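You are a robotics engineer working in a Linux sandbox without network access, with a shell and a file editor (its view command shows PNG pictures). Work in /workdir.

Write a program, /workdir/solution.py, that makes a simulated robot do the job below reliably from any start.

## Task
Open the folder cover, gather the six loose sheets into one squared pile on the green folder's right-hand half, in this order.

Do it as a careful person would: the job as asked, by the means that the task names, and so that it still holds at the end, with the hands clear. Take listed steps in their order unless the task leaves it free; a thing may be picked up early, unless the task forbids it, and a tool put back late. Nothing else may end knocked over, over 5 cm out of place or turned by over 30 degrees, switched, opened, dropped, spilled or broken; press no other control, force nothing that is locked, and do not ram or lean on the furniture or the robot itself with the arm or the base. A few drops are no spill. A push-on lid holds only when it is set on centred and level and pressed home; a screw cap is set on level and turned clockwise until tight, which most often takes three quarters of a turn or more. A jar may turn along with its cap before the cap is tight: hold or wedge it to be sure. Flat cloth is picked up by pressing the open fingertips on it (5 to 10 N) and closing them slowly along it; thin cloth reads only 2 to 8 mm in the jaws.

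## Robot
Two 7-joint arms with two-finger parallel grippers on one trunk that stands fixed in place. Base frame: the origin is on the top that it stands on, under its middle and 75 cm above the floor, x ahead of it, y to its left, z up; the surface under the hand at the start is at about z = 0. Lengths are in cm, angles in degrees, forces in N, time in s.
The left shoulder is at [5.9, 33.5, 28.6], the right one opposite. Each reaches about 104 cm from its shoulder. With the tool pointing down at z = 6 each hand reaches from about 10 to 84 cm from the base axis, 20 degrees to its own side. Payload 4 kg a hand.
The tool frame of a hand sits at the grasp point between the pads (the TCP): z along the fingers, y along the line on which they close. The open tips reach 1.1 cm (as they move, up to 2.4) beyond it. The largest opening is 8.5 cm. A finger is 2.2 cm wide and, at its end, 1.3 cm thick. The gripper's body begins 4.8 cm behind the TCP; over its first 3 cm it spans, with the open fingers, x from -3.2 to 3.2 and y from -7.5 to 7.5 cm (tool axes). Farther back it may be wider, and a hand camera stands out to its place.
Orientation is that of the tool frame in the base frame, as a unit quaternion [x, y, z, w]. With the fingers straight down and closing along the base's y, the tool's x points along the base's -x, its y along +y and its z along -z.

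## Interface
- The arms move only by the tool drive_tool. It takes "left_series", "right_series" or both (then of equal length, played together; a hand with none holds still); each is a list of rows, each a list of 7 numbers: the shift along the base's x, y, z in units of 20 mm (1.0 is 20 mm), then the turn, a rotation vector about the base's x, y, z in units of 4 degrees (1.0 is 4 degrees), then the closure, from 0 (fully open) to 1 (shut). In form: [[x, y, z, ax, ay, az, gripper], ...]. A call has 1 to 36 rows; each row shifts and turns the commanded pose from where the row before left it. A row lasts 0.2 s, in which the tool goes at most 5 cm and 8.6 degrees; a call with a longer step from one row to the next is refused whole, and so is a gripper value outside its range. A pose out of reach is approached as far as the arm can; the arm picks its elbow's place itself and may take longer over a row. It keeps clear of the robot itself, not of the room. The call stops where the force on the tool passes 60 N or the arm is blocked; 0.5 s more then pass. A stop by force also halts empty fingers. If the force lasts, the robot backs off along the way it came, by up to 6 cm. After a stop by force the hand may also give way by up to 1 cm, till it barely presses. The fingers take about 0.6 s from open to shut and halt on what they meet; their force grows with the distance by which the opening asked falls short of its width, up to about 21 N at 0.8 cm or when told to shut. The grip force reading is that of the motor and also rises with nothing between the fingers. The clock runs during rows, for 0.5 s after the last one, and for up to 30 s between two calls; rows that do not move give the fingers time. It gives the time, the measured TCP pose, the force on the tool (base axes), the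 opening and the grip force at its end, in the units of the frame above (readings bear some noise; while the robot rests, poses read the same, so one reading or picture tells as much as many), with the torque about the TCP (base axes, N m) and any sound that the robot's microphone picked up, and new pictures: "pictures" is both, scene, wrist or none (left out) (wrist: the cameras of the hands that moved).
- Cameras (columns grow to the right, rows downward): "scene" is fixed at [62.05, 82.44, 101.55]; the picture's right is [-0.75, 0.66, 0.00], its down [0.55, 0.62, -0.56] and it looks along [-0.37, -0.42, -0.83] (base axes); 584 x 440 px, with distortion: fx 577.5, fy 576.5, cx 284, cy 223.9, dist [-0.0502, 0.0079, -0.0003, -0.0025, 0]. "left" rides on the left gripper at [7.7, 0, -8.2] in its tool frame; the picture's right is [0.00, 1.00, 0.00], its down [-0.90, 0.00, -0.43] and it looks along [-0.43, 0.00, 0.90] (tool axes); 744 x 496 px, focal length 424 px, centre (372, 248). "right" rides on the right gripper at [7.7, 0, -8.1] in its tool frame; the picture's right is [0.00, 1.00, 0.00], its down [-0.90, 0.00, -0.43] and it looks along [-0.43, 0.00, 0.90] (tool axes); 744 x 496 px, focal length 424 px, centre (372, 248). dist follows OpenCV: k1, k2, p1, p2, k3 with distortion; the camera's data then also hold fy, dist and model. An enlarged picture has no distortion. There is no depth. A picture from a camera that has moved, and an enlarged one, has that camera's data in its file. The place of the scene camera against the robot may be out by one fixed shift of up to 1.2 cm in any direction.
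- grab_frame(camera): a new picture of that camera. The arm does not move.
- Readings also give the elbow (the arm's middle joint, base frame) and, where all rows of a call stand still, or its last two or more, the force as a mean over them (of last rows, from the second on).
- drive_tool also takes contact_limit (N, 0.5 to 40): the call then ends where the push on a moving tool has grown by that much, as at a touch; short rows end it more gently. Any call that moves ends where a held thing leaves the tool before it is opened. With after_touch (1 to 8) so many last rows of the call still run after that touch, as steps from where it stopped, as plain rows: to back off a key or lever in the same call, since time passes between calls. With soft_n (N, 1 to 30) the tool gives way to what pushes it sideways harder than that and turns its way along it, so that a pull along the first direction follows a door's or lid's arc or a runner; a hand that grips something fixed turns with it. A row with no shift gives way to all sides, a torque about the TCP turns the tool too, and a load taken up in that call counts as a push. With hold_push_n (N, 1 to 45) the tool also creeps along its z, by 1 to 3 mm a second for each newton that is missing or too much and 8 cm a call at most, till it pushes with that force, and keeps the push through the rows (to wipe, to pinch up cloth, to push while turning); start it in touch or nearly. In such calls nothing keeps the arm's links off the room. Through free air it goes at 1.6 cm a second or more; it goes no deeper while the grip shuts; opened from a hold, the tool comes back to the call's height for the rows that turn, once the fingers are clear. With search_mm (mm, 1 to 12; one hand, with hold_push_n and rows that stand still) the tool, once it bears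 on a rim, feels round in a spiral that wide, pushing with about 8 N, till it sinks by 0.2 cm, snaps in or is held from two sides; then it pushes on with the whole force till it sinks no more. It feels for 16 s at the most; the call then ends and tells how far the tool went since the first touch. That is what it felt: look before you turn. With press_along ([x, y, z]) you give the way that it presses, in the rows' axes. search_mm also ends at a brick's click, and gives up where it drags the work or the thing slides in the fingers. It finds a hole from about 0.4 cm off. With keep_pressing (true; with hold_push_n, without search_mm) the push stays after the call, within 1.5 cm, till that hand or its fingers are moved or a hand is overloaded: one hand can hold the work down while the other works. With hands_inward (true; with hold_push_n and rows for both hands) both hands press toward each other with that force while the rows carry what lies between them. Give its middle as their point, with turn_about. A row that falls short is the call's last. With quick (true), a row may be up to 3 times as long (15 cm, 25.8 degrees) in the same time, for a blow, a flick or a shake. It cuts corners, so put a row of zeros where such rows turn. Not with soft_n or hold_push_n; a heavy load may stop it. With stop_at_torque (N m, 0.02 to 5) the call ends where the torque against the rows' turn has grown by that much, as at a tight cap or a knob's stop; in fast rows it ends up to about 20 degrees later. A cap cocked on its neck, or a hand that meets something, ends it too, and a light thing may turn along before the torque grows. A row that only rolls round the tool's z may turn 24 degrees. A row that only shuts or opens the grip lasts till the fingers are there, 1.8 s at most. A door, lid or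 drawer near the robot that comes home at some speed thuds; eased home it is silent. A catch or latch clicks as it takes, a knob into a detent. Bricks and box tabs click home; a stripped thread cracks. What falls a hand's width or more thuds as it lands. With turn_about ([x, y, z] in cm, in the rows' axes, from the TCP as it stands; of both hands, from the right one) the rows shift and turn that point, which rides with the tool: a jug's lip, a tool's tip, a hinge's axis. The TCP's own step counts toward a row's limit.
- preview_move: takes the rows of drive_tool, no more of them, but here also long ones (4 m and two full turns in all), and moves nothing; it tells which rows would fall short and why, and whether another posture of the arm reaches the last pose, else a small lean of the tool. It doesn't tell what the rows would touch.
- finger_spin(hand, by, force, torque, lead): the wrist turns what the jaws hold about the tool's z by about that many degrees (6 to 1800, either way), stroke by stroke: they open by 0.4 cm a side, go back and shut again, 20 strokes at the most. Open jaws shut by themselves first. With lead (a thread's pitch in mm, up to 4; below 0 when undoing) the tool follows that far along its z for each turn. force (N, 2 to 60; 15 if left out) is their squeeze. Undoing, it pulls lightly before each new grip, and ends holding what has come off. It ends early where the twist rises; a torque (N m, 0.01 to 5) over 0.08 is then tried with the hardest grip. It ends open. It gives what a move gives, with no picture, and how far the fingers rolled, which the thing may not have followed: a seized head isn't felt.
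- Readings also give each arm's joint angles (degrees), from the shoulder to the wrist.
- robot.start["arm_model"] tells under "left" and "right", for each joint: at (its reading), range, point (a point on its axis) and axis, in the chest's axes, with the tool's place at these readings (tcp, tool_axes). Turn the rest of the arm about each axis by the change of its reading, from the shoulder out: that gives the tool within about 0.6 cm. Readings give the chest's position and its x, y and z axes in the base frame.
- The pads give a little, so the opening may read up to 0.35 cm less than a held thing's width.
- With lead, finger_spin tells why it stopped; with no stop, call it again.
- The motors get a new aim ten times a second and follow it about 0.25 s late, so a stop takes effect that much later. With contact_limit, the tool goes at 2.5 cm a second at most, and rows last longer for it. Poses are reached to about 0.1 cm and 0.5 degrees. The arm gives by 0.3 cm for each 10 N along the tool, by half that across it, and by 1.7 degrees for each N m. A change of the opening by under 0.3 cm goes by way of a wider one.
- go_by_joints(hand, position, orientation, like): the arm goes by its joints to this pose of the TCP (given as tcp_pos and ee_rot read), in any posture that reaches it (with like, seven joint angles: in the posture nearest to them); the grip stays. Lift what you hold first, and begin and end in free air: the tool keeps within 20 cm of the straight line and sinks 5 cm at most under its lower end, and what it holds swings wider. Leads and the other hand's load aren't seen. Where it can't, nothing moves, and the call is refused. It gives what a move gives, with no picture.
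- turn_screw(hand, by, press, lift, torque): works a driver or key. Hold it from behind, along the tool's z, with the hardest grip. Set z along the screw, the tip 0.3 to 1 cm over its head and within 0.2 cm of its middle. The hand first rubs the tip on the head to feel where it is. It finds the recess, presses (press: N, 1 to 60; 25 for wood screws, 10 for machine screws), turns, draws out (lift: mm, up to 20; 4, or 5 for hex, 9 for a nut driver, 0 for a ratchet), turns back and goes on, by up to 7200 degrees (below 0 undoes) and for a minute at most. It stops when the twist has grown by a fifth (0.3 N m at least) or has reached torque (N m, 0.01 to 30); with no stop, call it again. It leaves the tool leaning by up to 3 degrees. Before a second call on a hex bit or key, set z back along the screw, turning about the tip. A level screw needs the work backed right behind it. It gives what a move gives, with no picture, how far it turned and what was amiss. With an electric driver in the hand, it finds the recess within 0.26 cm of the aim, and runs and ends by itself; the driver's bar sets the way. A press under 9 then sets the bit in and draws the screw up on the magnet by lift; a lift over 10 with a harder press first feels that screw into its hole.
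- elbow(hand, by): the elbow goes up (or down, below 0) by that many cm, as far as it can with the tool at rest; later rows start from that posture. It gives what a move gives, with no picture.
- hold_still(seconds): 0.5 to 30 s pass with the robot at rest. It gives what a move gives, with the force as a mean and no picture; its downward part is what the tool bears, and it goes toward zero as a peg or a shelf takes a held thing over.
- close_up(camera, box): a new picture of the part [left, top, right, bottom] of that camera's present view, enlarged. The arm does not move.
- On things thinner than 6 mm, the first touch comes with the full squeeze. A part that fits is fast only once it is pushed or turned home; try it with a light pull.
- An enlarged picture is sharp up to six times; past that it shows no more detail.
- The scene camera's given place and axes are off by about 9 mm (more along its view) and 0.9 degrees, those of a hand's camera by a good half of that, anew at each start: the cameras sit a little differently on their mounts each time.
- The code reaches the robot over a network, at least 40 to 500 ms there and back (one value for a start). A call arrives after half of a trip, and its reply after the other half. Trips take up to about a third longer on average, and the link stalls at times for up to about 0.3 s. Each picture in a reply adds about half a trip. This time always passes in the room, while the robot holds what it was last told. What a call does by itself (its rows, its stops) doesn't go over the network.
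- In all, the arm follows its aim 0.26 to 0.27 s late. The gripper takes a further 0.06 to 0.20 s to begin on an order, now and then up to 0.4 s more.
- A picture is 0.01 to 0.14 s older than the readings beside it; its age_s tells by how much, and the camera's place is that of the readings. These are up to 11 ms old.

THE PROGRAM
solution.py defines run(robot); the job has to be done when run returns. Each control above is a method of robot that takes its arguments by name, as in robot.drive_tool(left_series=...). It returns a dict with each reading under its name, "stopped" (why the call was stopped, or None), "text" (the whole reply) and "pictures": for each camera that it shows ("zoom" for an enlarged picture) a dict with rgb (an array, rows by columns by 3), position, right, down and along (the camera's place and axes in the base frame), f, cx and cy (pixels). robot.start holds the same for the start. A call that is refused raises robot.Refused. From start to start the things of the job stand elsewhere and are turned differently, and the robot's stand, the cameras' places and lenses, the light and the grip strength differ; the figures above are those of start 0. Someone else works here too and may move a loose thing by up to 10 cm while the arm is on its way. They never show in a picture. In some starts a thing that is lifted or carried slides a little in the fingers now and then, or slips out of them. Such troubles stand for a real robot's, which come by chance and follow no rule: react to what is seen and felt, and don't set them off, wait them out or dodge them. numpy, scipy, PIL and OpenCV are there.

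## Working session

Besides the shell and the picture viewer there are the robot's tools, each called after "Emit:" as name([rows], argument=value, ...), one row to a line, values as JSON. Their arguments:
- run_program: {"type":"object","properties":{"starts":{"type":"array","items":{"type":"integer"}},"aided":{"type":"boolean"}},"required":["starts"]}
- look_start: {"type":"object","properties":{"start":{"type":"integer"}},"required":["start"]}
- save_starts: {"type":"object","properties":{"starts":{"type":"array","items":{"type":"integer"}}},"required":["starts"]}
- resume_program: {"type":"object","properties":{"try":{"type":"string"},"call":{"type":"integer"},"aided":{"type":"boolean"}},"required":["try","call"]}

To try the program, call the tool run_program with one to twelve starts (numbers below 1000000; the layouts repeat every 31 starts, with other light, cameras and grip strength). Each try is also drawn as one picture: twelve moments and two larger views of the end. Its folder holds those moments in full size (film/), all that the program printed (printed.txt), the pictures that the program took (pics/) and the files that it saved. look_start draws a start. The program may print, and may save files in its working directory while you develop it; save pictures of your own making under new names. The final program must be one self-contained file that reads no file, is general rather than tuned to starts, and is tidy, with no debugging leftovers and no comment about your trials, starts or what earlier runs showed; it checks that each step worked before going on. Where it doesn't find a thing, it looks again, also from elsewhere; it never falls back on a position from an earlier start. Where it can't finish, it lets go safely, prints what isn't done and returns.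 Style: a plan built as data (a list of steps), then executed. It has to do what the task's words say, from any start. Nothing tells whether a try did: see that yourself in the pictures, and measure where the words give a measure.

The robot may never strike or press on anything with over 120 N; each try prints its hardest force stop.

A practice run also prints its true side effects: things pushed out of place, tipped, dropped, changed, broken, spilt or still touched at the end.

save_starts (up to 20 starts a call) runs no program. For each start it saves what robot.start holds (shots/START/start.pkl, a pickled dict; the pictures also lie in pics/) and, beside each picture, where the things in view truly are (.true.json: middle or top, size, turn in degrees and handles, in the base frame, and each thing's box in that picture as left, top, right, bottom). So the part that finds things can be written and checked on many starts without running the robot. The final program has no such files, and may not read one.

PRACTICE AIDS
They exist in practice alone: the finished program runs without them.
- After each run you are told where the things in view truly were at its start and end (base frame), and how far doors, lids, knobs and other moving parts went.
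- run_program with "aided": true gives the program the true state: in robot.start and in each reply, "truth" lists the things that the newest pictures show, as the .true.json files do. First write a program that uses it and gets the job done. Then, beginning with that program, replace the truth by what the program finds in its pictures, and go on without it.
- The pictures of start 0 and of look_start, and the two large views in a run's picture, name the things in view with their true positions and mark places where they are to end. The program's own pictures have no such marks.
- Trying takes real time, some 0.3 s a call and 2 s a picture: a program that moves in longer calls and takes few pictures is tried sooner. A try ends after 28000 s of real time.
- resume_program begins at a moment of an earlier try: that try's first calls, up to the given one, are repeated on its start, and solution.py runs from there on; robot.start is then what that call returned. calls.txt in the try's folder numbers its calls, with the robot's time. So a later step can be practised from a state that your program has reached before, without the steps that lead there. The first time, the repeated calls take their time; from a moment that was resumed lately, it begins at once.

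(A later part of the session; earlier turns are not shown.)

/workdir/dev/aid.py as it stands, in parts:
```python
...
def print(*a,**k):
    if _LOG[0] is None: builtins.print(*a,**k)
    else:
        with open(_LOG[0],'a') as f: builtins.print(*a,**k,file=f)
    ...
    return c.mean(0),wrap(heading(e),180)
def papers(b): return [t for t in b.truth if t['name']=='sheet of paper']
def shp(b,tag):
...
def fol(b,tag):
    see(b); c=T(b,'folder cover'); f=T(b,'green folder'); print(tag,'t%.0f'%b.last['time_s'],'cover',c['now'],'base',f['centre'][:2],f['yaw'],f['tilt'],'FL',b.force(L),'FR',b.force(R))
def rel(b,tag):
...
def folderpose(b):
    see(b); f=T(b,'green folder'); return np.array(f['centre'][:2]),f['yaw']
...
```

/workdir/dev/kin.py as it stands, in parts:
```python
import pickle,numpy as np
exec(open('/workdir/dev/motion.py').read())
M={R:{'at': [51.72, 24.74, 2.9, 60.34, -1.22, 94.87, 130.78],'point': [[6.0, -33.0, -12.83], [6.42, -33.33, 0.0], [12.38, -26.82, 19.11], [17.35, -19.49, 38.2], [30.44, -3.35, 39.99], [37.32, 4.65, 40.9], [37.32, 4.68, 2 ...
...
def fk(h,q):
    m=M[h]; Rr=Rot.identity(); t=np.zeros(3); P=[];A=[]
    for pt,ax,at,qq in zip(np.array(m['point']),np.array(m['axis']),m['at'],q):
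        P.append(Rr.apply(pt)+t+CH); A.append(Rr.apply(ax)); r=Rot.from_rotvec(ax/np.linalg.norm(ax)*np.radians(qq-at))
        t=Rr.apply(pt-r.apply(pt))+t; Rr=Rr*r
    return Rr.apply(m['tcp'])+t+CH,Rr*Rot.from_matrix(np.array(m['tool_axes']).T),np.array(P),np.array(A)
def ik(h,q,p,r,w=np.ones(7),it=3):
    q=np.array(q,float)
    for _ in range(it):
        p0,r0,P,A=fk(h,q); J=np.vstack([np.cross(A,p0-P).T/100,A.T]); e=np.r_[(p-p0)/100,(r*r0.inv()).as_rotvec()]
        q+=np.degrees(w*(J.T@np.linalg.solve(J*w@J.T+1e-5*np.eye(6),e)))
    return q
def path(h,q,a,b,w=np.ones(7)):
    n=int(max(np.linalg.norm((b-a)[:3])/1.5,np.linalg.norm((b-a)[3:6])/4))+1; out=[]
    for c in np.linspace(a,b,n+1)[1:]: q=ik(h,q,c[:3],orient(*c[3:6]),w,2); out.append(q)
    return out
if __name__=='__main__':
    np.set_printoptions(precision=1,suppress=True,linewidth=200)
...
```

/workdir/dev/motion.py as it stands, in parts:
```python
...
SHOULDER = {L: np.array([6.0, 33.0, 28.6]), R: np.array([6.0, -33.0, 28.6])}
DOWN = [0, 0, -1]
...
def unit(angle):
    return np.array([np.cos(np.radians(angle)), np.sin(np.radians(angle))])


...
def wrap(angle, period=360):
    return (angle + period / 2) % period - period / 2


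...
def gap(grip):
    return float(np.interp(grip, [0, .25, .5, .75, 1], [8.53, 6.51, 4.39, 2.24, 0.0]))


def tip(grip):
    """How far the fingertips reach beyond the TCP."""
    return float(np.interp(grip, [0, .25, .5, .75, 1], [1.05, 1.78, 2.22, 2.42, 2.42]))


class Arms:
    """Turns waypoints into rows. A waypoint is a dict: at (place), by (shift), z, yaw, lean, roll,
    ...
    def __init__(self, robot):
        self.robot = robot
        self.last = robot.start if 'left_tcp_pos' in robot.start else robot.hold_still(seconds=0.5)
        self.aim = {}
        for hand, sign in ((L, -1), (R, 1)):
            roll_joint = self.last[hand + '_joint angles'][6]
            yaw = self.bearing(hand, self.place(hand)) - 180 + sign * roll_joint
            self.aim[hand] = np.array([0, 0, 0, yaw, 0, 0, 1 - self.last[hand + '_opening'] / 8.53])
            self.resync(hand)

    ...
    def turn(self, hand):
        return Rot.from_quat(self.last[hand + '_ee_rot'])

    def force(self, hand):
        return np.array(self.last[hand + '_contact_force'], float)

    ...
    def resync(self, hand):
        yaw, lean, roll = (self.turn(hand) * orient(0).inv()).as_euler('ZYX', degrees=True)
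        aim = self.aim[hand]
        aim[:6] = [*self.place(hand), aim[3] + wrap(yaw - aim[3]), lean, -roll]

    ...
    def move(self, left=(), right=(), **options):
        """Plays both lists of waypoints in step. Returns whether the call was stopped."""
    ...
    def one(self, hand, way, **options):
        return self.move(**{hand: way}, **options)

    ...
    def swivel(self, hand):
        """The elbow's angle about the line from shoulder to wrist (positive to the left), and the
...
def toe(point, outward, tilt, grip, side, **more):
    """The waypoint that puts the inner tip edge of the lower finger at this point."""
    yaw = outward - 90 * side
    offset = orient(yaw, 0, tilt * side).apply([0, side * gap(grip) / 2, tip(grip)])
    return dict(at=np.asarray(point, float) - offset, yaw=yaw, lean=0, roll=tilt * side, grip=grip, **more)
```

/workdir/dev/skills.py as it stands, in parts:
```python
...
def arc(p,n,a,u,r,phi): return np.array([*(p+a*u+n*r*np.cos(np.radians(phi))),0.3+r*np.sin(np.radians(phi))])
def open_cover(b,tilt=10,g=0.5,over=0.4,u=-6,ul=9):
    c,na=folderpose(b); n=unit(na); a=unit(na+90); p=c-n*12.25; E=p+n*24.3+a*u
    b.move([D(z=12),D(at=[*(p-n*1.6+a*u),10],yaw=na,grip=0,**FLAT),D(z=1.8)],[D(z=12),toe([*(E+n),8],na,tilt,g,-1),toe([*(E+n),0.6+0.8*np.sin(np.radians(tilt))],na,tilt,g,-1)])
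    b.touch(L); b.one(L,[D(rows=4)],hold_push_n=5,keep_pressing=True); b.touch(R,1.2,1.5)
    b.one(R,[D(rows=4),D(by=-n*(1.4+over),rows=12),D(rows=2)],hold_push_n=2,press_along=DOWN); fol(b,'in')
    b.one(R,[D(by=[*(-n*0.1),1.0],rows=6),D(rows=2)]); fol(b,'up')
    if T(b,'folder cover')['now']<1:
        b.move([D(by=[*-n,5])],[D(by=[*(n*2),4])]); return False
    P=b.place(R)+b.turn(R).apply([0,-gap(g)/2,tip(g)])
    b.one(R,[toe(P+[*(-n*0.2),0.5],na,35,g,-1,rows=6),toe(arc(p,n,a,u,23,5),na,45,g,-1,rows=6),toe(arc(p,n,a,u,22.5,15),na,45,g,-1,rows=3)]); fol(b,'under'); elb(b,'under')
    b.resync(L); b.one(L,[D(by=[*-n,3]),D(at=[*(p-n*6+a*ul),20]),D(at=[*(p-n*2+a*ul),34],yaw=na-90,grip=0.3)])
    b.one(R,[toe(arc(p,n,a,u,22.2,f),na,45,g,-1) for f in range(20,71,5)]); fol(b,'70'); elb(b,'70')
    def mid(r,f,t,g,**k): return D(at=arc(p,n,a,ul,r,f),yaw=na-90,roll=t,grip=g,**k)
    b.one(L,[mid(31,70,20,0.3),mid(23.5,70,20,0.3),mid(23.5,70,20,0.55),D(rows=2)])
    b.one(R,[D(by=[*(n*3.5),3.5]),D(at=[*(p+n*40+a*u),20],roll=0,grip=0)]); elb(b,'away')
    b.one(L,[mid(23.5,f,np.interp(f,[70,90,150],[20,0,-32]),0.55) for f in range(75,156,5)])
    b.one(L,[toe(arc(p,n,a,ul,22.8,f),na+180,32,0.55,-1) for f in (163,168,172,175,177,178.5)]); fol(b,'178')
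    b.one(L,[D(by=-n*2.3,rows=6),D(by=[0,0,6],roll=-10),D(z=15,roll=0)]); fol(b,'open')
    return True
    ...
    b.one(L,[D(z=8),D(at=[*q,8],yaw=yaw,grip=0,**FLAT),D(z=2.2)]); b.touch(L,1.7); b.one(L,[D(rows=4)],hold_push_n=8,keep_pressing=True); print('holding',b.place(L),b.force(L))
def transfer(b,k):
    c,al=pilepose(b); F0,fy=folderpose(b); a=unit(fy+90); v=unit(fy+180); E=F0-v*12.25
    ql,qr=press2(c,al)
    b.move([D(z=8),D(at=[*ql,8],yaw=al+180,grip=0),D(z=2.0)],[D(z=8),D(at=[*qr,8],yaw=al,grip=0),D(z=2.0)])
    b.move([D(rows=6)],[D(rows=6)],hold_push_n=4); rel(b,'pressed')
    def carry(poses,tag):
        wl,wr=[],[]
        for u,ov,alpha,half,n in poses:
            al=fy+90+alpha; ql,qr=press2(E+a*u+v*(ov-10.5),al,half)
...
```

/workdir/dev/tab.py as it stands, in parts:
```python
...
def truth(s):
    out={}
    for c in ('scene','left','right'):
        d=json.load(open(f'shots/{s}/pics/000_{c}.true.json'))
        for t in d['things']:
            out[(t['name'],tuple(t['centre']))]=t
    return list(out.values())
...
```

```bash
cd /workdir; cat > dev/work.py <<'EOF'
SHEET = np.array([29.7, 21.0])
FOLDER = np.array([30.8, 24.5])     # along the spine, across it
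FOLDER_YAW = -80.0                  # from spine to free edge, once the folder is in its place
PILE_Y, BASE_Y, TURN_Y = 7.0, 40.0, 42.5
UPRIGHT = dict(lean=0, roll=0)
SIDES = ((L, 1), (R, -1))
P = dict(force=12, over=0.1, lean=2, carry='fences', slow=1, turn=4)


class Job:
    def __init__(self, robot):
        self.arms = Arms(robot)
        self.eyes = Eyes(self.arms)
        self.work_x = None

    # ---- small moves
    def swing_elbow(self, goal):
        """Swings the right elbow inwards, clear of what stands beside the right shoulder."""
        for _ in range(3):
            angle, height = self.arms.swivel(R)
            if abs(angle - goal) < 5:
                return
            by = height * (np.cos(np.radians(goal)) - np.cos(np.radians(angle)))
            self.arms.last = self.arms.robot.elbow(hand=R, by=float(by))

    def rise(self, z=8):
        self.arms.move(*[[dict(z=max(z, self.arms.aim[hand][2]))] for hand in (L, R)])

    def land(self, spots, grip=0.0, surface=0.0, force=4, lean=0):
        """Sets the fingertips of each hand down at its (place, yaw) and lets them bear on the surface."""
        z = tip(grip) + surface
        self.arms.move(**{hand: [dict(z=max(self.arms.aim[hand][2], 6)),
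                                 dict(at=[*place, 6], yaw=yaw, grip=grip, roll=0, lean=lean * (1 if hand == L else -1)),
                                 dict(z=z + 0.8), dict(z=z + 0.25, rows=2)]
                          for hand, (place, yaw) in spots.items()})
        self.arms.move(**{hand: [dict(rows=5)] for hand in spots}, hold_push_n=force, press_along=DOWN)

    def slide(self, force, **ways):
        self.arms.move(**ways, hold_push_n=force, press_along=DOWN)

    # ---- making room
    def sweep(self):
        points = self.eyes.paper()
        low, high = points.min(0), points.max(0)
        middle = (low + high) / 2
        if self.work_x is None:
            self.work_x = float(np.clip(middle[0] - 8, 31.5, 35))
        ends = {hand: self.eyes.paper_end(side, middle[0]) for hand, side in SIDES}
        goal = np.array([self.work_x + 1.5, PILE_Y - 1])
        self.arms.move([dict(at=[*ends[L], 22], yaw=-90, **UPRIGHT)], [dict(at=[30, 10, 26], yaw=-90, **UPRIGHT)])
        self.swing_elbow(55)
        self.land({hand: (ends[hand], -90) for hand in ends}, surface=0.1)
        shift = {hand: np.array([goal[0] - middle[0], goal[1] + side * 9 - ends[hand][1]]) for hand, side in SIDES}
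        rows = int(max(np.linalg.norm(s) for s in shift.values()) / 1.2) + 2
        self.slide(3, **{hand: [dict(by=shift[hand], rows=rows)] for hand in shift})
        self.rise()
        shp(self.arms, 'swept')

    def drag_folder(self, centre, goal):
        out = centre - SHOULDER[L][:2]
        spot = centre + out / np.linalg.norm(out) * np.clip(27 - np.linalg.norm(out), 0, 9)
        self.land({L: (spot, -90)}, surface=0.45)
        self.slide(5, left=[dict(by=goal - centre, rows=int(np.linalg.norm(goal - centre) / 1.5) + 2)])
        self.rise()

    def turn_folder(self, centre, yaw, by):
        """Both hands press on opposite corners and carry them round, as far as the arms reach."""
        way = np.sign(by)
        options = []
        for start in np.arange(28, 113, 2.0):
            off = np.radians(wrap(start - yaw - 90, 180))
            radius = 1 / max(np.cos(off) / 13.6, abs(np.sin(off)) / 10.4)
            stroke = min(abs(by), 42 - way * (start - 70))
            if radius > 13.4:
                options.append((round(stroke / 8), radius, start, stroke))
        _, radius, start, stroke = max(options)
        self.land({hand: (centre + side * radius * unit(start), -90) for hand, side in SIDES}, grip=1, surface=0.45, force=P['turn'])
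        angles = np.linspace(start, start + way * stroke, int(stroke / 4) + 2)[1:]
        self.slide(P['turn'], **{hand: [dict(at=centre + side * radius * unit(a)) for a in angles] for hand, side in SIDES})
        self.rise()
        fol(self.arms, 'turned from %.0f by %.0f r %.1f' % (yaw, way * stroke, radius))

    def place_folder(self):
        for _ in range(14):
            centre, yaw = self.eyes.folder()
            by = wrap(FOLDER_YAW - yaw)
            goal = np.array([self.work_x, TURN_Y if abs(by) > 4 else BASE_Y])
            if np.linalg.norm(goal - centre) > 1.5:
                self.drag_folder(centre, goal)
            elif abs(by) > 4:
                self.turn_folder(centre, yaw, by)
            else:
                return

    # ---- the cover
    def open_cover(self, tilt=10):
        arms = self.arms
        centre, yaw = self.eyes.folder()
        out, along = unit(yaw), unit(yaw + 90)
        hinge = centre - out * FOLDER[1] / 2
        grip, near, far = 0.5, -6, 8

        def arc(offset, radius, angle):
            return np.array([*(hinge + along * offset + out * radius * unit(angle)[0]), 0.3 + radius * unit(angle)[1]])

        def lifter(point, tilt, **more):
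            return toe(point, yaw, tilt, grip, -1, **more)

        def receiver(radius, angle, grip):
            return dict(at=arc(far, radius, angle), yaw=yaw - 90, grip=grip, roll=np.interp(angle, [70, 90, 150], [20, 0, -32]))

        edge = hinge + out * 25.8 + along * near
        arms.one(R, [dict(z=12), dict(at=[24, 16, 12], grip=grip)])
        self.swing_elbow(50)
        arms.one(R, [lifter([*edge, 6], tilt)])
        self.swing_elbow(50)
        self.land({L: (hinge - out * 2.3 + along * (near + 2), yaw)}, force=5)
        arms.one(L, [dict(rows=2)], hold_push_n=5, keep_pressing=True)
        hinge = hinge - out * 1.2
        arms.one(R, [lifter([*edge, 0.8], tilt), lifter([*edge, 0.3], tilt, rows=2)])
        self.slide(2, right=[dict(rows=5), dict(by=-out * 3.0, rows=14), dict(rows=2)])
        fol(arms, 'in')
        arms.one(R, [dict(by=[*(-out * 0.1), 1.0], rows=6), dict(rows=2)])
        fol(arms, 'up')
        if arms.force(R)[:2] @ out < 1.5:
            arms.resync(L)
            arms.move([dict(by=[*-out, 6])], [dict(by=[*(out * 2), 5]), dict(roll=0)])
            return False
        point = arms.place(R) + arms.turn(R).apply([0, -gap(grip) / 2, tip(grip)])
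        arms.one(R, [lifter(point + [*(-out * 0.2), 0.5], 35, rows=6), lifter(arc(near, 23, 5), 45, rows=6),
                     lifter(arc(near, 22.5, 15), 45, rows=3)])
        arms.resync(L)
        arms.one(L, [dict(by=[*-out, 3]), dict(at=[*(hinge - out * 6 + along * far), 20]),
                     dict(at=[*(hinge - out * 2 + along * far), 34], yaw=yaw - 90, grip=0.3)])
        arms.one(R, [lifter(arc(near, 22.2, angle), 45) for angle in range(20, 71, 5)])
        arms.one(L, [receiver(31, 70, 0.3), receiver(23.5, 70, 0.3), receiver(23.5, 70, 0.55), dict(rows=2)])
        arms.one(R, [dict(by=[*(out * 3.5), 3.5]), dict(at=[24, 16, 20], roll=0, yaw=-90)])
        arms.one(L, [receiver(23.5, angle, 0.55) for angle in range(75, 156, 5)]
                 + [toe(arc(far, 22.8, angle), yaw + 180, 32, 0.55, -1) for angle in (163, 168, 172, 175, 177, 178.5)])
        arms.one(L, [dict(by=-out * 2.3, rows=6), dict(by=[0, 0, 6], roll=-10), dict(z=15, roll=0)])
        fol(arms, 'open')
        return True

    # ---- squaring
    def fences(self, centre, axis, half, grip=0.0):
        self.land({hand: (centre + side * unit(axis) * (half + 1.1), axis + 180) for hand, side in SIDES},
                  grip=grip, force=6, lean=P['lean'])

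    def close_in(self, centre, axis, half, force=None):
        travel = max(np.linalg.norm(self.arms.place(hand)[:2] - centre - side * unit(axis) * (half + 1.1)) for hand, side in SIDES)
        self.slide(force or P['force'], **{hand: [dict(), dict(at=centre + side * unit(axis) * (half + 1.1), rows=int(travel / 0.5) + 2), dict(rows=2)]
                                  for hand, side in SIDES})

    def spread(self, centre, axis, half):
        """Opens the fingers of both fences along a circle: this turns each sheet square to them."""
        grips = np.linspace(0.6, 0, 11)
        reach = np.sqrt((half - P['over']) ** 2 + 5.07 ** 2 - np.array([gap(g) / 2 + 0.8 for g in grips]) ** 2)
        self.close_in(centre, axis, reach[0])
        self.slide(P['force'], **{hand: [dict(at=centre + side * unit(axis) * (r + 1.1), by=[0, 0, tip(g) - tip(before)], grip=g, rows=P['slow'])
                                         for before, g, r in zip(grips, grips[1:], reach[1:])] + [dict(rows=2)]
                                  for hand, side in SIDES})

    def let_go(self, axis, by=1.0):
        self.slide(4, **{hand: [dict(by=side * unit(axis) * by, rows=4)] for hand, side in SIDES})
        self.arms.move([dict(z=6)], [dict(z=6)])

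    def square(self):
        points = self.eyes.paper()
        low, high = points.min(0), points.max(0)
        centre, half = (low + high) / 2, (high - low) / 2
        self.arms.move([dict(at=[centre[0], centre[1] + 16, 12], yaw=-90, **UPRIGHT)], [dict(at=[26, 8, 12], yaw=-90, **UPRIGHT)])
        self.swing_elbow(45)
        self.fences(centre, 90, half[1] + 1.2)
        centre = np.array([centre[0], PILE_Y])
        self.close_in(centre, 90, 12.2, 6); shp(self.arms, 'y plain')
        self.let_go(90)
        for axis, size, start, gather in ((90, 10.5, 13.2, None), (0, 14.85, half[0] + 2.5, 16), (90, 10.5, 14.5, None)):
            if gather:
                self.fences(centre, axis, start)
                self.close_in(centre, axis, gather, 6); shp(self.arms, 'x plain')
                self.let_go(axis)
                start = gather + 1.2
            self.fences(centre, axis, start, 0.6)
            self.spread(centre, axis, size); shp(self.arms, 'spread %d' % axis)
            self.let_go(axis)
        for axis, size in ((0, 14.85), (90, 10.5)):
            self.fences(centre, axis, size + 3.2)
            self.close_in(centre, axis, size - P['over']); shp(self.arms, 'plain %d' % axis)
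            self.let_go(axis)
        shp(self.arms, 'free')
        self.pile = centre

    # ---- onto the folder
    def transfer(self):
        arms = self.arms
        centre, yaw = self.eyes.base()
        out, along = unit(yaw), unit(yaw + 90)
        corner = centre + out * FOLDER[1] / 2 - along * FOLDER[0] / 2
        entry = corner + [SHEET[0] / 2 - 4, -SHEET[1] / 2]
        self.fences(self.pile, 0, 16.5)
        self.close_in(self.pile, 0, 14.4); rel(arms, 'arched')
        for shift, tag in ((-1.5, 'near'), (3.5, 'entered')):
            self.close_in(entry + [0, shift], 0, 14.4, 5); rel(arms, tag)
        self.let_go(0, 1.4); rel(arms, 'flat')
        self.land({L: (centre - out * 16.5 + along * 3, yaw)}, surface=0.1, force=8)
        arms.one(L, [dict(rows=2)], hold_push_n=8, keep_pressing=True)
        pile, angle = entry + [0, 3.5], 0
        for i in range(2):
            def spot(c, a):
                return c - unit(a) * 3 - unit(a + 90) * 7.5
            self.land({R: (spot(pile, angle), angle - 90)}, surface=0.4)
            rows = int(np.linalg.norm(centre - pile) / 0.8) + 2
            self.slide(3, right=[dict(), dict(at=spot(centre, yaw + 90), yaw=yaw, rows=rows), dict()])
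            arms.one(R, [dict(z=6)]); rel(arms, 'dragged')
            break
        arms.resync(L)
        arms.move([dict(z=20)], [dict(z=10), dict(at=[24, 12, 25])]); rel(arms, 'end')
EOF
cat > dev/truth_eyes.py <<'EOF'
class Eyes:
    def __init__(s,arms): s.b=arms
    def folder(s): return folderpose(s.b)
    def base(s): return folderpose(s.b)
    def paper(s):
        see(s.b); cs=[t['corners'] for t in papers(s.b)]
        if len(cs)<6:
            see(s.b,R); c2=[t['corners'] for t in papers(s.b)]; cs+=c2
        m=np.zeros((400,640),np.uint8)
        for c in cs: cv2.fillConvexPoly(m,np.round((np.array(c)[:,1::-1]+[60,0])*4).astype(np.int32),1)
        s.m=m; return np.argwhere(m)/4-[0,60]
    def paper_end(s,side,x):
        p=np.argwhere(cv2.erode(s.m,np.ones((52,22),np.uint8)))/4-[0,60]
        return p[np.argmax(side*p[:,1]-0.4*abs(p[:,0]-x))]
EOF
cat > dev/fake.py <<'EOF'
import sys
exec(open('/workdir/dev/kin.py').read().split("if __name__")[0])
LIM=np.array([[-175,175],[-126,126],[-175,175],[2,145],[-175,175],[-117,117],[-175,175]])
def boxd(p,c,yaw,half,z0,z1):
    d=p[:,:2]-c; q=np.c_[abs(d@unit(yaw))-half[0],abs(d@unit(yaw+90))-half[1],np.maximum(z0-p[:,2],p[:,2]-z1)]
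    return np.linalg.norm(np.maximum(q,0),axis=1)+np.minimum(q.max(1),0)
BOX={'rmon':((42,-24.7),-3.4,(26.8,1.3),9.3,42),'rstand':((43.2,-26.9),-3,(11.8,8.9),0,1.3),'lmon':((63.7,65.4),93.3,(25.2,1.3),9.3,42),'lstand':((67.3,66),93,(11.8,8.9),0,1.3),'tower':((74.6,-10),88,(16.6,4.6),0,34),'keyb':((73,28),90,(22,7),0,4.5),'mouse':((66.8,49),57,(6,3.2),0,3.6)}
def spheres(h,q):
    p,r,Pj,A=fk(h,q); S=SHOULDER[h]; E=Pj[3]; W=Pj[5]
    pts=[np.linspace(S,E,12),np.linspace(E,W,9),np.linspace(W,p+r.apply([0,0,-12]),6),p+r.apply([[0,y,-6.5] for y in (-4.5,0,4.5)]),p+r.apply([[7.7,0,-8.2]]),p+r.apply([[0,4.7,0],[0,-4.7,0]])]
    rad=[5,4.6,4.6,3.2,3.0,1.1]; names=['upper','fore','wrist','body','cam','tip']
    return np.vstack(pts),np.concatenate([[a]*len(x) for a,x in zip(rad,pts)]),sum([[a]*len(x) for a,x in zip(names,pts)],[])
class Fake:
    def __init__(s,off,start):
        s.off=np.array(off); s.q={}; s.cmd={}; s.g={L:0,R:0}; s.t=0; s.worst={}; s.tag='start'; s.calls=0; s.sw=[]
        for h in (L,R):
            q=np.array(start[h+'_joint angles'],float); s.q[h]=ik(h,q,np.array(start[h+'_tcp_pos']),Rot.from_quat(start[h+'_ee_rot']),it=6); s.cmd[h]=[np.array(start[h+'_tcp_pos']),Rot.from_quat(start[h+'_ee_rot'])]
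        s.start=s.read()
    def read(s,stopped=None):
        o=dict(stopped=stopped,text='',time_s=s.t)
        for h in (L,R):
            p,r,Pj,A=fk(h,s.q[h]); o.update({h+'_tcp_pos':p,h+'_ee_rot':r.as_quat(),h+'_joint angles':s.q[h],h+'_elbow':Pj[3],h+'_opening':gap(s.g[h]),h+'_contact_force':[1,-5,0]})
        return o
    def note(s,k,v,info=''):
        k=(s.tag,k)
        if v<s.worst.get(k,(99,))[0]: s.worst[k]=(round(float(v),1),info)
    def check(s,hands):
        SP={h:spheres(h,s.q[h]) for h in (L,R)}
        for h in hands:
            p,r,n=SP[h]; info=np.round(s.cmd[h][0]).tolist()
            for name,(c,yaw,half,z0,z1) in BOX.items():
                d=boxd(p,np.array(c)+s.off,yaw,half,z0,z1)-r; i=d.argmin(); s.note(h[0]+' '+name,d[i],(n[i],info))
            d=np.linalg.norm(p[:,:2],axis=1)-2.5-r; i=d.argmin(); s.note(h[0]+' pole',d[i],(n[i],info))
            for hh in (L,R):
                d=(np.linalg.norm(np.c_[p[:,:2]-SHOULDER[hh][:2],np.maximum(p[:,2]-30,0)],axis=1)-5-r)[21:]; i=d.argmin(); s.note(h[0]+' column',d[i],(n[21+i],info))
            m=np.minimum(s.q[h]-LIM[:,0],LIM[:,1]-s.q[h]); m[3]=min(145-s.q[h][3],s.q[h][3]-20); s.note(h[0]+' joint',m.min()-2,(m.argmin()+1,round(s.q[h][m.argmin()]),info))
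            s.note(h[0]+' ikerr',5-10*np.linalg.norm(fk(h,s.q[h])[0]-s.cmd[h][0]),info)
        d=np.linalg.norm(SP[L][0][:,None]-SP[R][0],axis=2)-SP[L][1][:,None]-SP[R][1]; i,j=np.unravel_index(d.argmin(),d.shape); s.note('arms',d[i,j],(SP[L][2][i],SP[R][2][j],np.round(s.cmd[L][0]).tolist(),np.round(s.cmd[R][0]).tolist()))
    def drive_tool(s,left_series=None,right_series=None,**k):
        ser={h:x for h,x in ((L,left_series),(R,right_series)) if x}; n=len(list(ser.values())[0]); assert n<=36
        for i in range(n):
            for h,rows in ser.items():
                r=np.array(rows[i]); assert np.linalg.norm(r[:3])<=2.5 and np.linalg.norm(r[3:6])<=2.15,r
                for _ in range(2):
                    s.cmd[h]=[s.cmd[h][0]+r[:3],Rot.from_rotvec(r[3:6]*2,degrees=True)*s.cmd[h][1]]; s.q[h]=ik(h,s.q[h],*s.cmd[h],it=2)
                s.g[h]=r[6]
            s.check(ser)
        s.t+=0.2*n+0.7; s.calls+=1
        return s.read()
    def elbow(s,hand,by):
        h=hand; z1=fk(h,s.q[h])[2][3][2]+by
        for _ in range(200):
            p0,r0,Pj,A=fk(h,s.q[h]); J=np.vstack([np.cross(A,p0-Pj).T/100,A.T]); n=np.linalg.svd(J)[2][-1]
            dz=fk(h,s.q[h]+n*0.5)[2][3][2]-Pj[3][2]; 
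            if (z1-Pj[3][2])*by<=0: break
            s.q[h]=ik(h,s.q[h]+n*1.5*np.sign(dz*by),*s.cmd[h],it=1); s.check([h])
        s.t+=2; s.calls+=1
        return s.read()
    def hold_still(s,seconds): return s.read()
    def report(s,lim=3):
        for k,v in s.worst.items():
            if v[0]<lim: print('  ',k,v)
        print('   time',round(s.t),'calls',s.calls)
EOF
cat > dev/check.py <<'EOF'
exec(open('/workdir/dev/fake.py').read()); sys.path.insert(0,'/workdir/dev'); from tab import truth
exec(open('/workdir/dev/truth_eyes.py').read()); TE=Eyes
exec(open('/workdir/dev/work.py').read())
def shp(*a): pass
fol=rel=shp
B=[t['corners'] for t in truth(0) if t['name']=='sheet of paper']
class Eyes(TE):
    def folder(s): return s.f
    base=folder
    def paper(s):
        m=np.zeros((400,640),np.uint8)
        for c in s.cs: cv2.fillConvexPoly(m,np.round((np.array(c)[:,1::-1]+[60,0])*4).astype(np.int32),1)
        s.m=m; return np.argwhere(m)/4-[0,60]
def offset(s): return (0,0) if s in (0,25) else (5,-20) if s in (15,26) else (-5,-20) if s==28 else (0,-20) if s in (6,9,10,13,16,19,27) else (5,5)
for s in map(int,sys.argv[1:]):
    off=offset(s); f=Fake(off,pickle.load(open('/workdir/shots/%d/start.pkl'%s,'rb'))); j=Job(f); e=j.eyes; print('start',s,off)
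    g=[t for t in truth(s) if t['name']=='green folder'][0]; e.f=(np.array(g['centre'][:2]),g['yaw']); e.cs=np.array(B)+[*off,0]
    d0,t0=j.drag_folder,j.turn_folder
    def drag(c,goal): d0(c,goal); e.f=(goal,e.f[1])
    def fol(a,tag):
        if tag.startswith('turned'): e.f=(e.f[0],e.f[1]+float(tag.split()[4]))
    j.drag_folder=drag
    for name in ('sweep','place_folder','open_cover','square','transfer'):
        f.tag=name; getattr(j,name)(); print('   %s sw %.0f t %.0f'%(name,j.arms.swivel(R)[0],f.t),end=';')
        if name=='sweep': e.cs=[np.array([[-21,-15,0],[21,-15,0],[21,15,0],[-21,15,0]])+[j.work_x+1.5,PILE_Y-1,0]]
    print(); f.report()
EOF
time python3 dev/check.py 0 1 28 9
```

```text
start 0 (0, 0)
   sweep sw 49 t 17;   place_folder sw 59 t 59;   open_cover sw 62 t 106;   square sw 42 t 195;   transfer sw 44 t 238;
   ('sweep', 'r rmon') (-0.8, ('upper', [43.0, -11.0, 1.0]))
   ('sweep', 'r pole') (-4.3, ('upper', [30.0, 10.0, 26.0]))
   ('place_folder', 'l joint') (0.3, (np.int64(4), 143, [28.0, 42.0, 7.0]))
   ('place_folder', 'arms') (-3.5, ('upper', 'fore', [50.0, 50.0, 6.0], [20.0, 35.0, 6.0]))
   ('place_folder', 'r rmon') (0.1, ('upper', [40.0, 30.0, 8.0]))
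   ('place_folder', 'r pole') (-5.8, ('upper', [28.0, 18.0, 7.0]))
   ('place_folder', 'r column') (1.6, ('body', [20.0, 35.0, 3.0]))
   ('place_folder', 'r joint') (2.9, (np.int64(4), 25, [40.0, 30.0, 8.0]))
   ('open_cover', 'r rmon') (1.9, ('upper', [31.0, 30.0, 5.0]))
   ('open_cover', 'r pole') (-6.9, ('upper', [25.0, 20.0, 12.0]))
   ('open_cover', 'r joint') (-40.5, (np.int64(7), 213, [31.0, 30.0, 5.0]))
   ('open_cover', 'arms') (0.0, ('wrist', 'cam', [35.0, 40.0, 8.0], [28.0, 31.0, 12.0]))
   ('square', 'l tower') (-0.9, ('cam', [61.0, 7.0, 1.0]))
   ('square', 'l keyb') (2.3, ('cam', [58.0, 7.0, 1.0]))
   ('square', 'r rmon') (0.4, ('upper', [37.0, -11.0, 1.0]))
   ('square', 'r pole') (-7.0, ('upper', [26.0, -0.0, 6.0]))
   ('square', 'arms') (2.7, ('body', 'cam', [36.0, 22.0, 12.0], [26.0, 8.0, 12.0]))
   ('transfer', 'r rmon') (1.6, ('upper', [33.0, 32.0, 10.0]))
   ('transfer', 'r pole') (-6.8, ('upper', [26.0, 13.0, 6.0]))
   time 238 calls 97
start 1 (5, 5)
   sweep sw 50 t 17;   place_folder sw 60 t 52;   open_cover sw 62 t 101;   square sw 42 t 190;   transfer sw 44 t 233;
   ('sweep', 'r rmon') (1.3, ('upper', [49.0, -6.0, 2.0]))
   ('sweep', 'r pole') (-4.6, ('upper', [30.0, 10.0, 26.0]))
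   ('place_folder', 'l joint') (2.2, (np.int64(4), 141, [29.0, 41.0, 7.0]))
   ('place_folder', 'arms') (-2.2, ('body', 'cam', [35.0, 40.0, 8.0], [27.0, 31.0, 8.0]))
   ('place_folder', 'r pole') (-3.2, ('upper', [32.0, 16.0, 7.0]))
   ('place_folder', 'r joint') (1.8, (np.int64(4), 24, [40.0, 30.0, 8.0]))
   ('open_cover', 'r pole') (-7.0, ('upper', [25.0, 20.0, 12.0]))
   ('open_cover', 'r joint') (-40.7, (np.int64(7), 214, [31.0, 30.0, 5.0]))
   ('open_cover', 'arms') (0.3, ('wrist', 'cam', [35.0, 40.0, 8.0], [27.0, 31.0, 12.0]))
   ('square', 'r rmon') (2.3, ('wrist', [37.0, -11.0, 1.0]))
   ('square', 'r rstand') (0.2, ('tip', [37.0, -11.0, 2.0]))
   ('square', 'r pole') (-7.1, ('upper', [26.0, -0.0, 6.0]))
   ('square', 'arms') (2.7, ('body', 'cam', [36.0, 22.0, 12.0], [26.0, 8.0, 12.0]))
   ('transfer', 'r pole') (-6.9, ('upper', [26.0, 13.0, 6.0]))
   time 233 calls 94
start 28 (-5, -20)
   sweep sw 42 t 18;   place_folder sw 54 t 60;   open_cover sw 63 t 106;   square sw 41 t 195;   transfer sw 44 t 238;
   ('sweep', 'r pole') (-4.6, ('upper', [30.0, 10.0, 26.0]))
   ('sweep', 'arms') (0.7, ('body', 'cam', [38.0, 19.0, 22.0], [30.0, 10.0, 26.0]))
   ('place_folder', 'l joint') (2.4, (np.int64(4), 141, [32.0, 40.0, 2.0]))
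   ('place_folder', 'arms') (-4.4, ('upper', 'fore', [44.0, 49.0, 8.0], [19.0, 36.0, 8.0]))
   ('place_folder', 'r pole') (-5.7, ('upper', [20.0, 30.0, 3.0]))
   ('place_folder', 'r column') (0.5, ('body', [19.0, 36.0, 8.0]))
   ('open_cover', 'r pole') (-6.8, ('upper', [22.0, 23.0, 12.0]))
   ('open_cover', 'r column') (2.0, ('body', [20.0, 30.0, 12.0]))
   ('open_cover', 'arms') (-0.4, ('upper', 'fore', [32.0, 40.0, 8.0], [20.0, 30.0, 12.0]))
   ('square', 'l keyb') (1.7, ('body', [58.0, 7.0, 1.0]))
   ('square', 'r pole') (-7.2, ('upper', [26.0, -2.0, 6.0]))
   ('square', 'r joint') (-29.7, (np.int64(7), -203, [8.0, 7.0, 6.0]))
   ('square', 'arms') (0.8, ('body', 'cam', [33.0, 22.0, 12.0], [26.0, 8.0, 12.0]))
   ('transfer', 'l lmon') (2.6, ('cam', [46.0, 18.0, 6.0]))
   ('transfer', 'r pole') (-7.2, ('upper', [26.0, -0.0, 6.0]))
   ('transfer', 'r joint') (-40.2, (np.int64(7), -213, [12.0, 18.0, 6.0]))
   time 238 calls 97
start 9 (0, -20)
   sweep sw 44 t 18;   place_folder sw 55 t 60;   open_cover sw 62 t 107;   square sw 42 t 196;   transfer sw 44 t 239;
   ('sweep', 'r pole') (-4.5, ('upper', [30.0, 10.0, 26.0]))
   ('place_folder', 'arms') (0.2, ('upper', 'fore', [48.0, 49.0, 8.0], [22.0, 36.0, 8.0]))
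   ('place_folder', 'r pole') (-3.6, ('upper', [24.0, 30.0, 3.0]))
   ('open_cover', 'r pole') (-6.6, ('upper', [24.0, 23.0, 12.0]))
   ('open_cover', 'r joint') (-40.4, (np.int64(7), 213, [31.0, 30.0, 5.0]))
   ('square', 'l keyb') (2.3, ('cam', [58.0, 7.0, 1.0]))
   ('square', 'r pole') (-7.0, ('upper', [26.0, -0.0, 6.0]))
   ('square', 'arms') (2.7, ('body', 'cam', [36.0, 22.0, 12.0], [26.0, 8.0, 12.0]))
   ('transfer', 'r pole') (-6.8, ('upper', [26.0, 13.0, 6.0]))
   time 239 calls 97
real	0m40.664s
user	0m39.976s
sys	0m0.318s
```

```bash
cd /workdir; ls; ls dev; wc -l dev/*.py; cat dev/motion.py
```

```text
dev
pics
runs
shots
solution.py
start0
aid.py
check.py
counter
fake.py
kin.py
lg.sh
lib0.py
lib1.py
log0.txt
log1.txt
log2.txt
log3.txt
log4.txt
log5.txt
log9.txt
m0.png
m1.png
mont.py
motion.py
plan.py
rep.pkl
skills.py
tab.py
truth_eyes.py
v.png
v2.png
work.py
   41 dev/aid.py
   26 dev/check.py
   63 dev/fake.py
   27 dev/kin.py
   52 dev/lib0.py
  223 dev/lib1.py
   15 dev/mont.py
  142 dev/motion.py
   38 dev/plan.py
   98 dev/skills.py
   18 dev/tab.py
   14 dev/truth_eyes.py
  217 dev/work.py
  974 total
import numpy as np
import cv2
from itertools import zip_longest
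from scipy.spatial.transform import Rotation as Rot

L, R = 'left', 'right'
SHOULDER = {L: np.array([6.0, 33.0, 28.6]), R: np.array([6.0, -33.0, 28.6])}
DOWN = [0, 0, -1]
FIELDS = dict(z=2, yaw=3, lean=4, roll=5, grip=6)


class Trouble(Exception):
    """A step did not go as planned."""


def unit(angle):
    return np.array([np.cos(np.radians(angle)), np.sin(np.radians(angle))])


def heading(v):
    return float(np.degrees(np.arctan2(v[1], v[0])))


def wrap(angle, period=360):
    return (angle + period / 2) % period - period / 2


def orient(yaw, lean=0.0, roll=0.0):
    """Fingers down; the hand camera stands out towards -unit(yaw)."""
    return Rot.from_euler('ZYX', [yaw, 180 + lean, roll], degrees=True)


def gap(grip):
    return float(np.interp(grip, [0, .25, .5, .75, 1], [8.53, 6.51, 4.39, 2.24, 0.0]))


def tip(grip):
    """How far the fingertips reach beyond the TCP."""
    return float(np.interp(grip, [0, .25, .5, .75, 1], [1.05, 1.78, 2.22, 2.42, 2.42]))


class Arms:
    """Turns waypoints into rows. A waypoint is a dict: at (place), by (shift), z, yaw, lean, roll,
    grip, and rows (the least number of rows to spend on it)."""

    def __init__(self, robot):
        self.robot = robot
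        self.last = robot.start if 'left_tcp_pos' in robot.start else robot.hold_still(seconds=0.5)
        self.aim = {}
        for hand, sign in ((L, -1), (R, 1)):
            roll_joint = self.last[hand + '_joint angles'][6]
            yaw = self.bearing(hand, self.place(hand)) - 180 + sign * roll_joint
            self.aim[hand] = np.array([0, 0, 0, yaw, 0, 0, 1 - self.last[hand + '_opening'] / 8.53])
            self.resync(hand)

    def place(self, hand):
        return np.array(self.last[hand + '_tcp_pos'], float)

    def turn(self, hand):
        return Rot.from_quat(self.last[hand + '_ee_rot'])

    def force(self, hand):
        return np.array(self.last[hand + '_contact_force'], float)

    @staticmethod
    def bearing(hand, place):
        return heading(np.asarray(place[:2]) - SHOULDER[hand][:2])

    def resync(self, hand):
        yaw, lean, roll = (self.turn(hand) * orient(0).inv()).as_euler('ZYX', degrees=True)
        aim = self.aim[hand]
        aim[:6] = [*self.place(hand), aim[3] + wrap(yaw - aim[3]), lean, -roll]

    def target(self, hand, now, point):
        new = now.copy()
        at = point.get('at', ())
        new[:len(at)] = at
        by = point.get('by', ())
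        new[:len(by)] += by
        for name, index in FIELDS.items():
            new[index] = point.get(name, new[index])
        if 'yaw' in point:
            middle = self.bearing(hand, new) - 180
            new[3] = middle + wrap(new[3] - middle)
        return new

    def move(self, left=(), right=(), **options):
        """Plays both lists of waypoints in step. Returns whether the call was stopped."""
        ways = {hand: way for hand, way in ((L, left), (R, right)) if len(way)}
        series = {hand: [] for hand in ways}
        for points in zip_longest(*ways.values(), fillvalue={}):
            legs = {hand: (self.aim[hand], self.target(hand, self.aim[hand], point))
                    for hand, point in zip(ways, points)}
            count = max([point.get('rows', 1) for point in points]
                        + [int(np.ceil(max(np.linalg.norm((b - a)[:3]) / 4, np.linalg.norm((b - a)[3:6]) / 8)))
                           for a, b in legs.values()])
            for hand, (a, b) in legs.items():
                poses = np.linspace(a, b, count + 1)
                for p, q in zip(poses, poses[1:]):
                    spin = (orient(*q[3:6]) * orient(*p[3:6]).inv()).as_rotvec(degrees=True)
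                    series[hand].append([*map(float, (q - p)[:3] / 2), *map(float, spin / 4), float(np.clip(q[6], 0, 1))])
                self.aim[hand] = b
        short = False
        for first in range(0, len(series[hand]), 36):
            self.last = self.robot.drive_tool(
                **{hand + '_series': rows[first:first + 36] for hand, rows in series.items()}, **options)
            short = 'out of reach' in self.last['text']
            if self.last['stopped'] or short:
                break
        if self.last['stopped'] or short or 'hold_push_n' in options:
            for hand in ways:
                self.resync(hand)
        if short:
            print('SHORT', [l for l in self.last['text'].split('\n') if 'reach' in l], {h: self.aim[h].round(1) for h in ways})
        elif self.last['stopped'] and 'contact_limit' not in options:
            print('STOP', self.last['stopped'][:150], {h: self.aim[h].round(1) for h in ways})
        return bool(self.last['stopped'])

    def one(self, hand, way, **options):
        return self.move(**{hand: way}, **options)

    def touch(self, hand, depth=1.3, limit=2):
        return self.one(hand, [dict(by=[0, 0, -depth], rows=3)], contact_limit=limit)

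    def swivel(self, hand):
        """The elbow's angle about the line from shoulder to wrist (positive to the left), and the
        height that it has over the middle of its circle when it is uppermost."""
        axis = self.place(hand) - self.turn(hand).apply([0, 0, 31]) - SHOULDER[hand]
        axis /= np.linalg.norm(axis)
        out = np.array(self.last[hand + '_elbow']) - SHOULDER[hand]
        out -= axis * (out @ axis)
        side = np.cross([0, 0, 1], axis)
        side /= np.linalg.norm(side)
        up = np.cross(axis, side)
        return float(np.degrees(np.arctan2(out @ side, out @ up))), np.linalg.norm(out) * up[2]


def toe(point, outward, tilt, grip, side, **more):
    """The waypoint that puts the inner tip edge of the lower finger at this point."""
    yaw = outward - 90 * side
    offset = orient(yaw, 0, tilt * side).apply([0, side * gap(grip) / 2, tip(grip)])
    return dict(at=np.asarray(point, float) - offset, yaw=yaw, lean=0, roll=tilt * side, grip=grip, **more)
```

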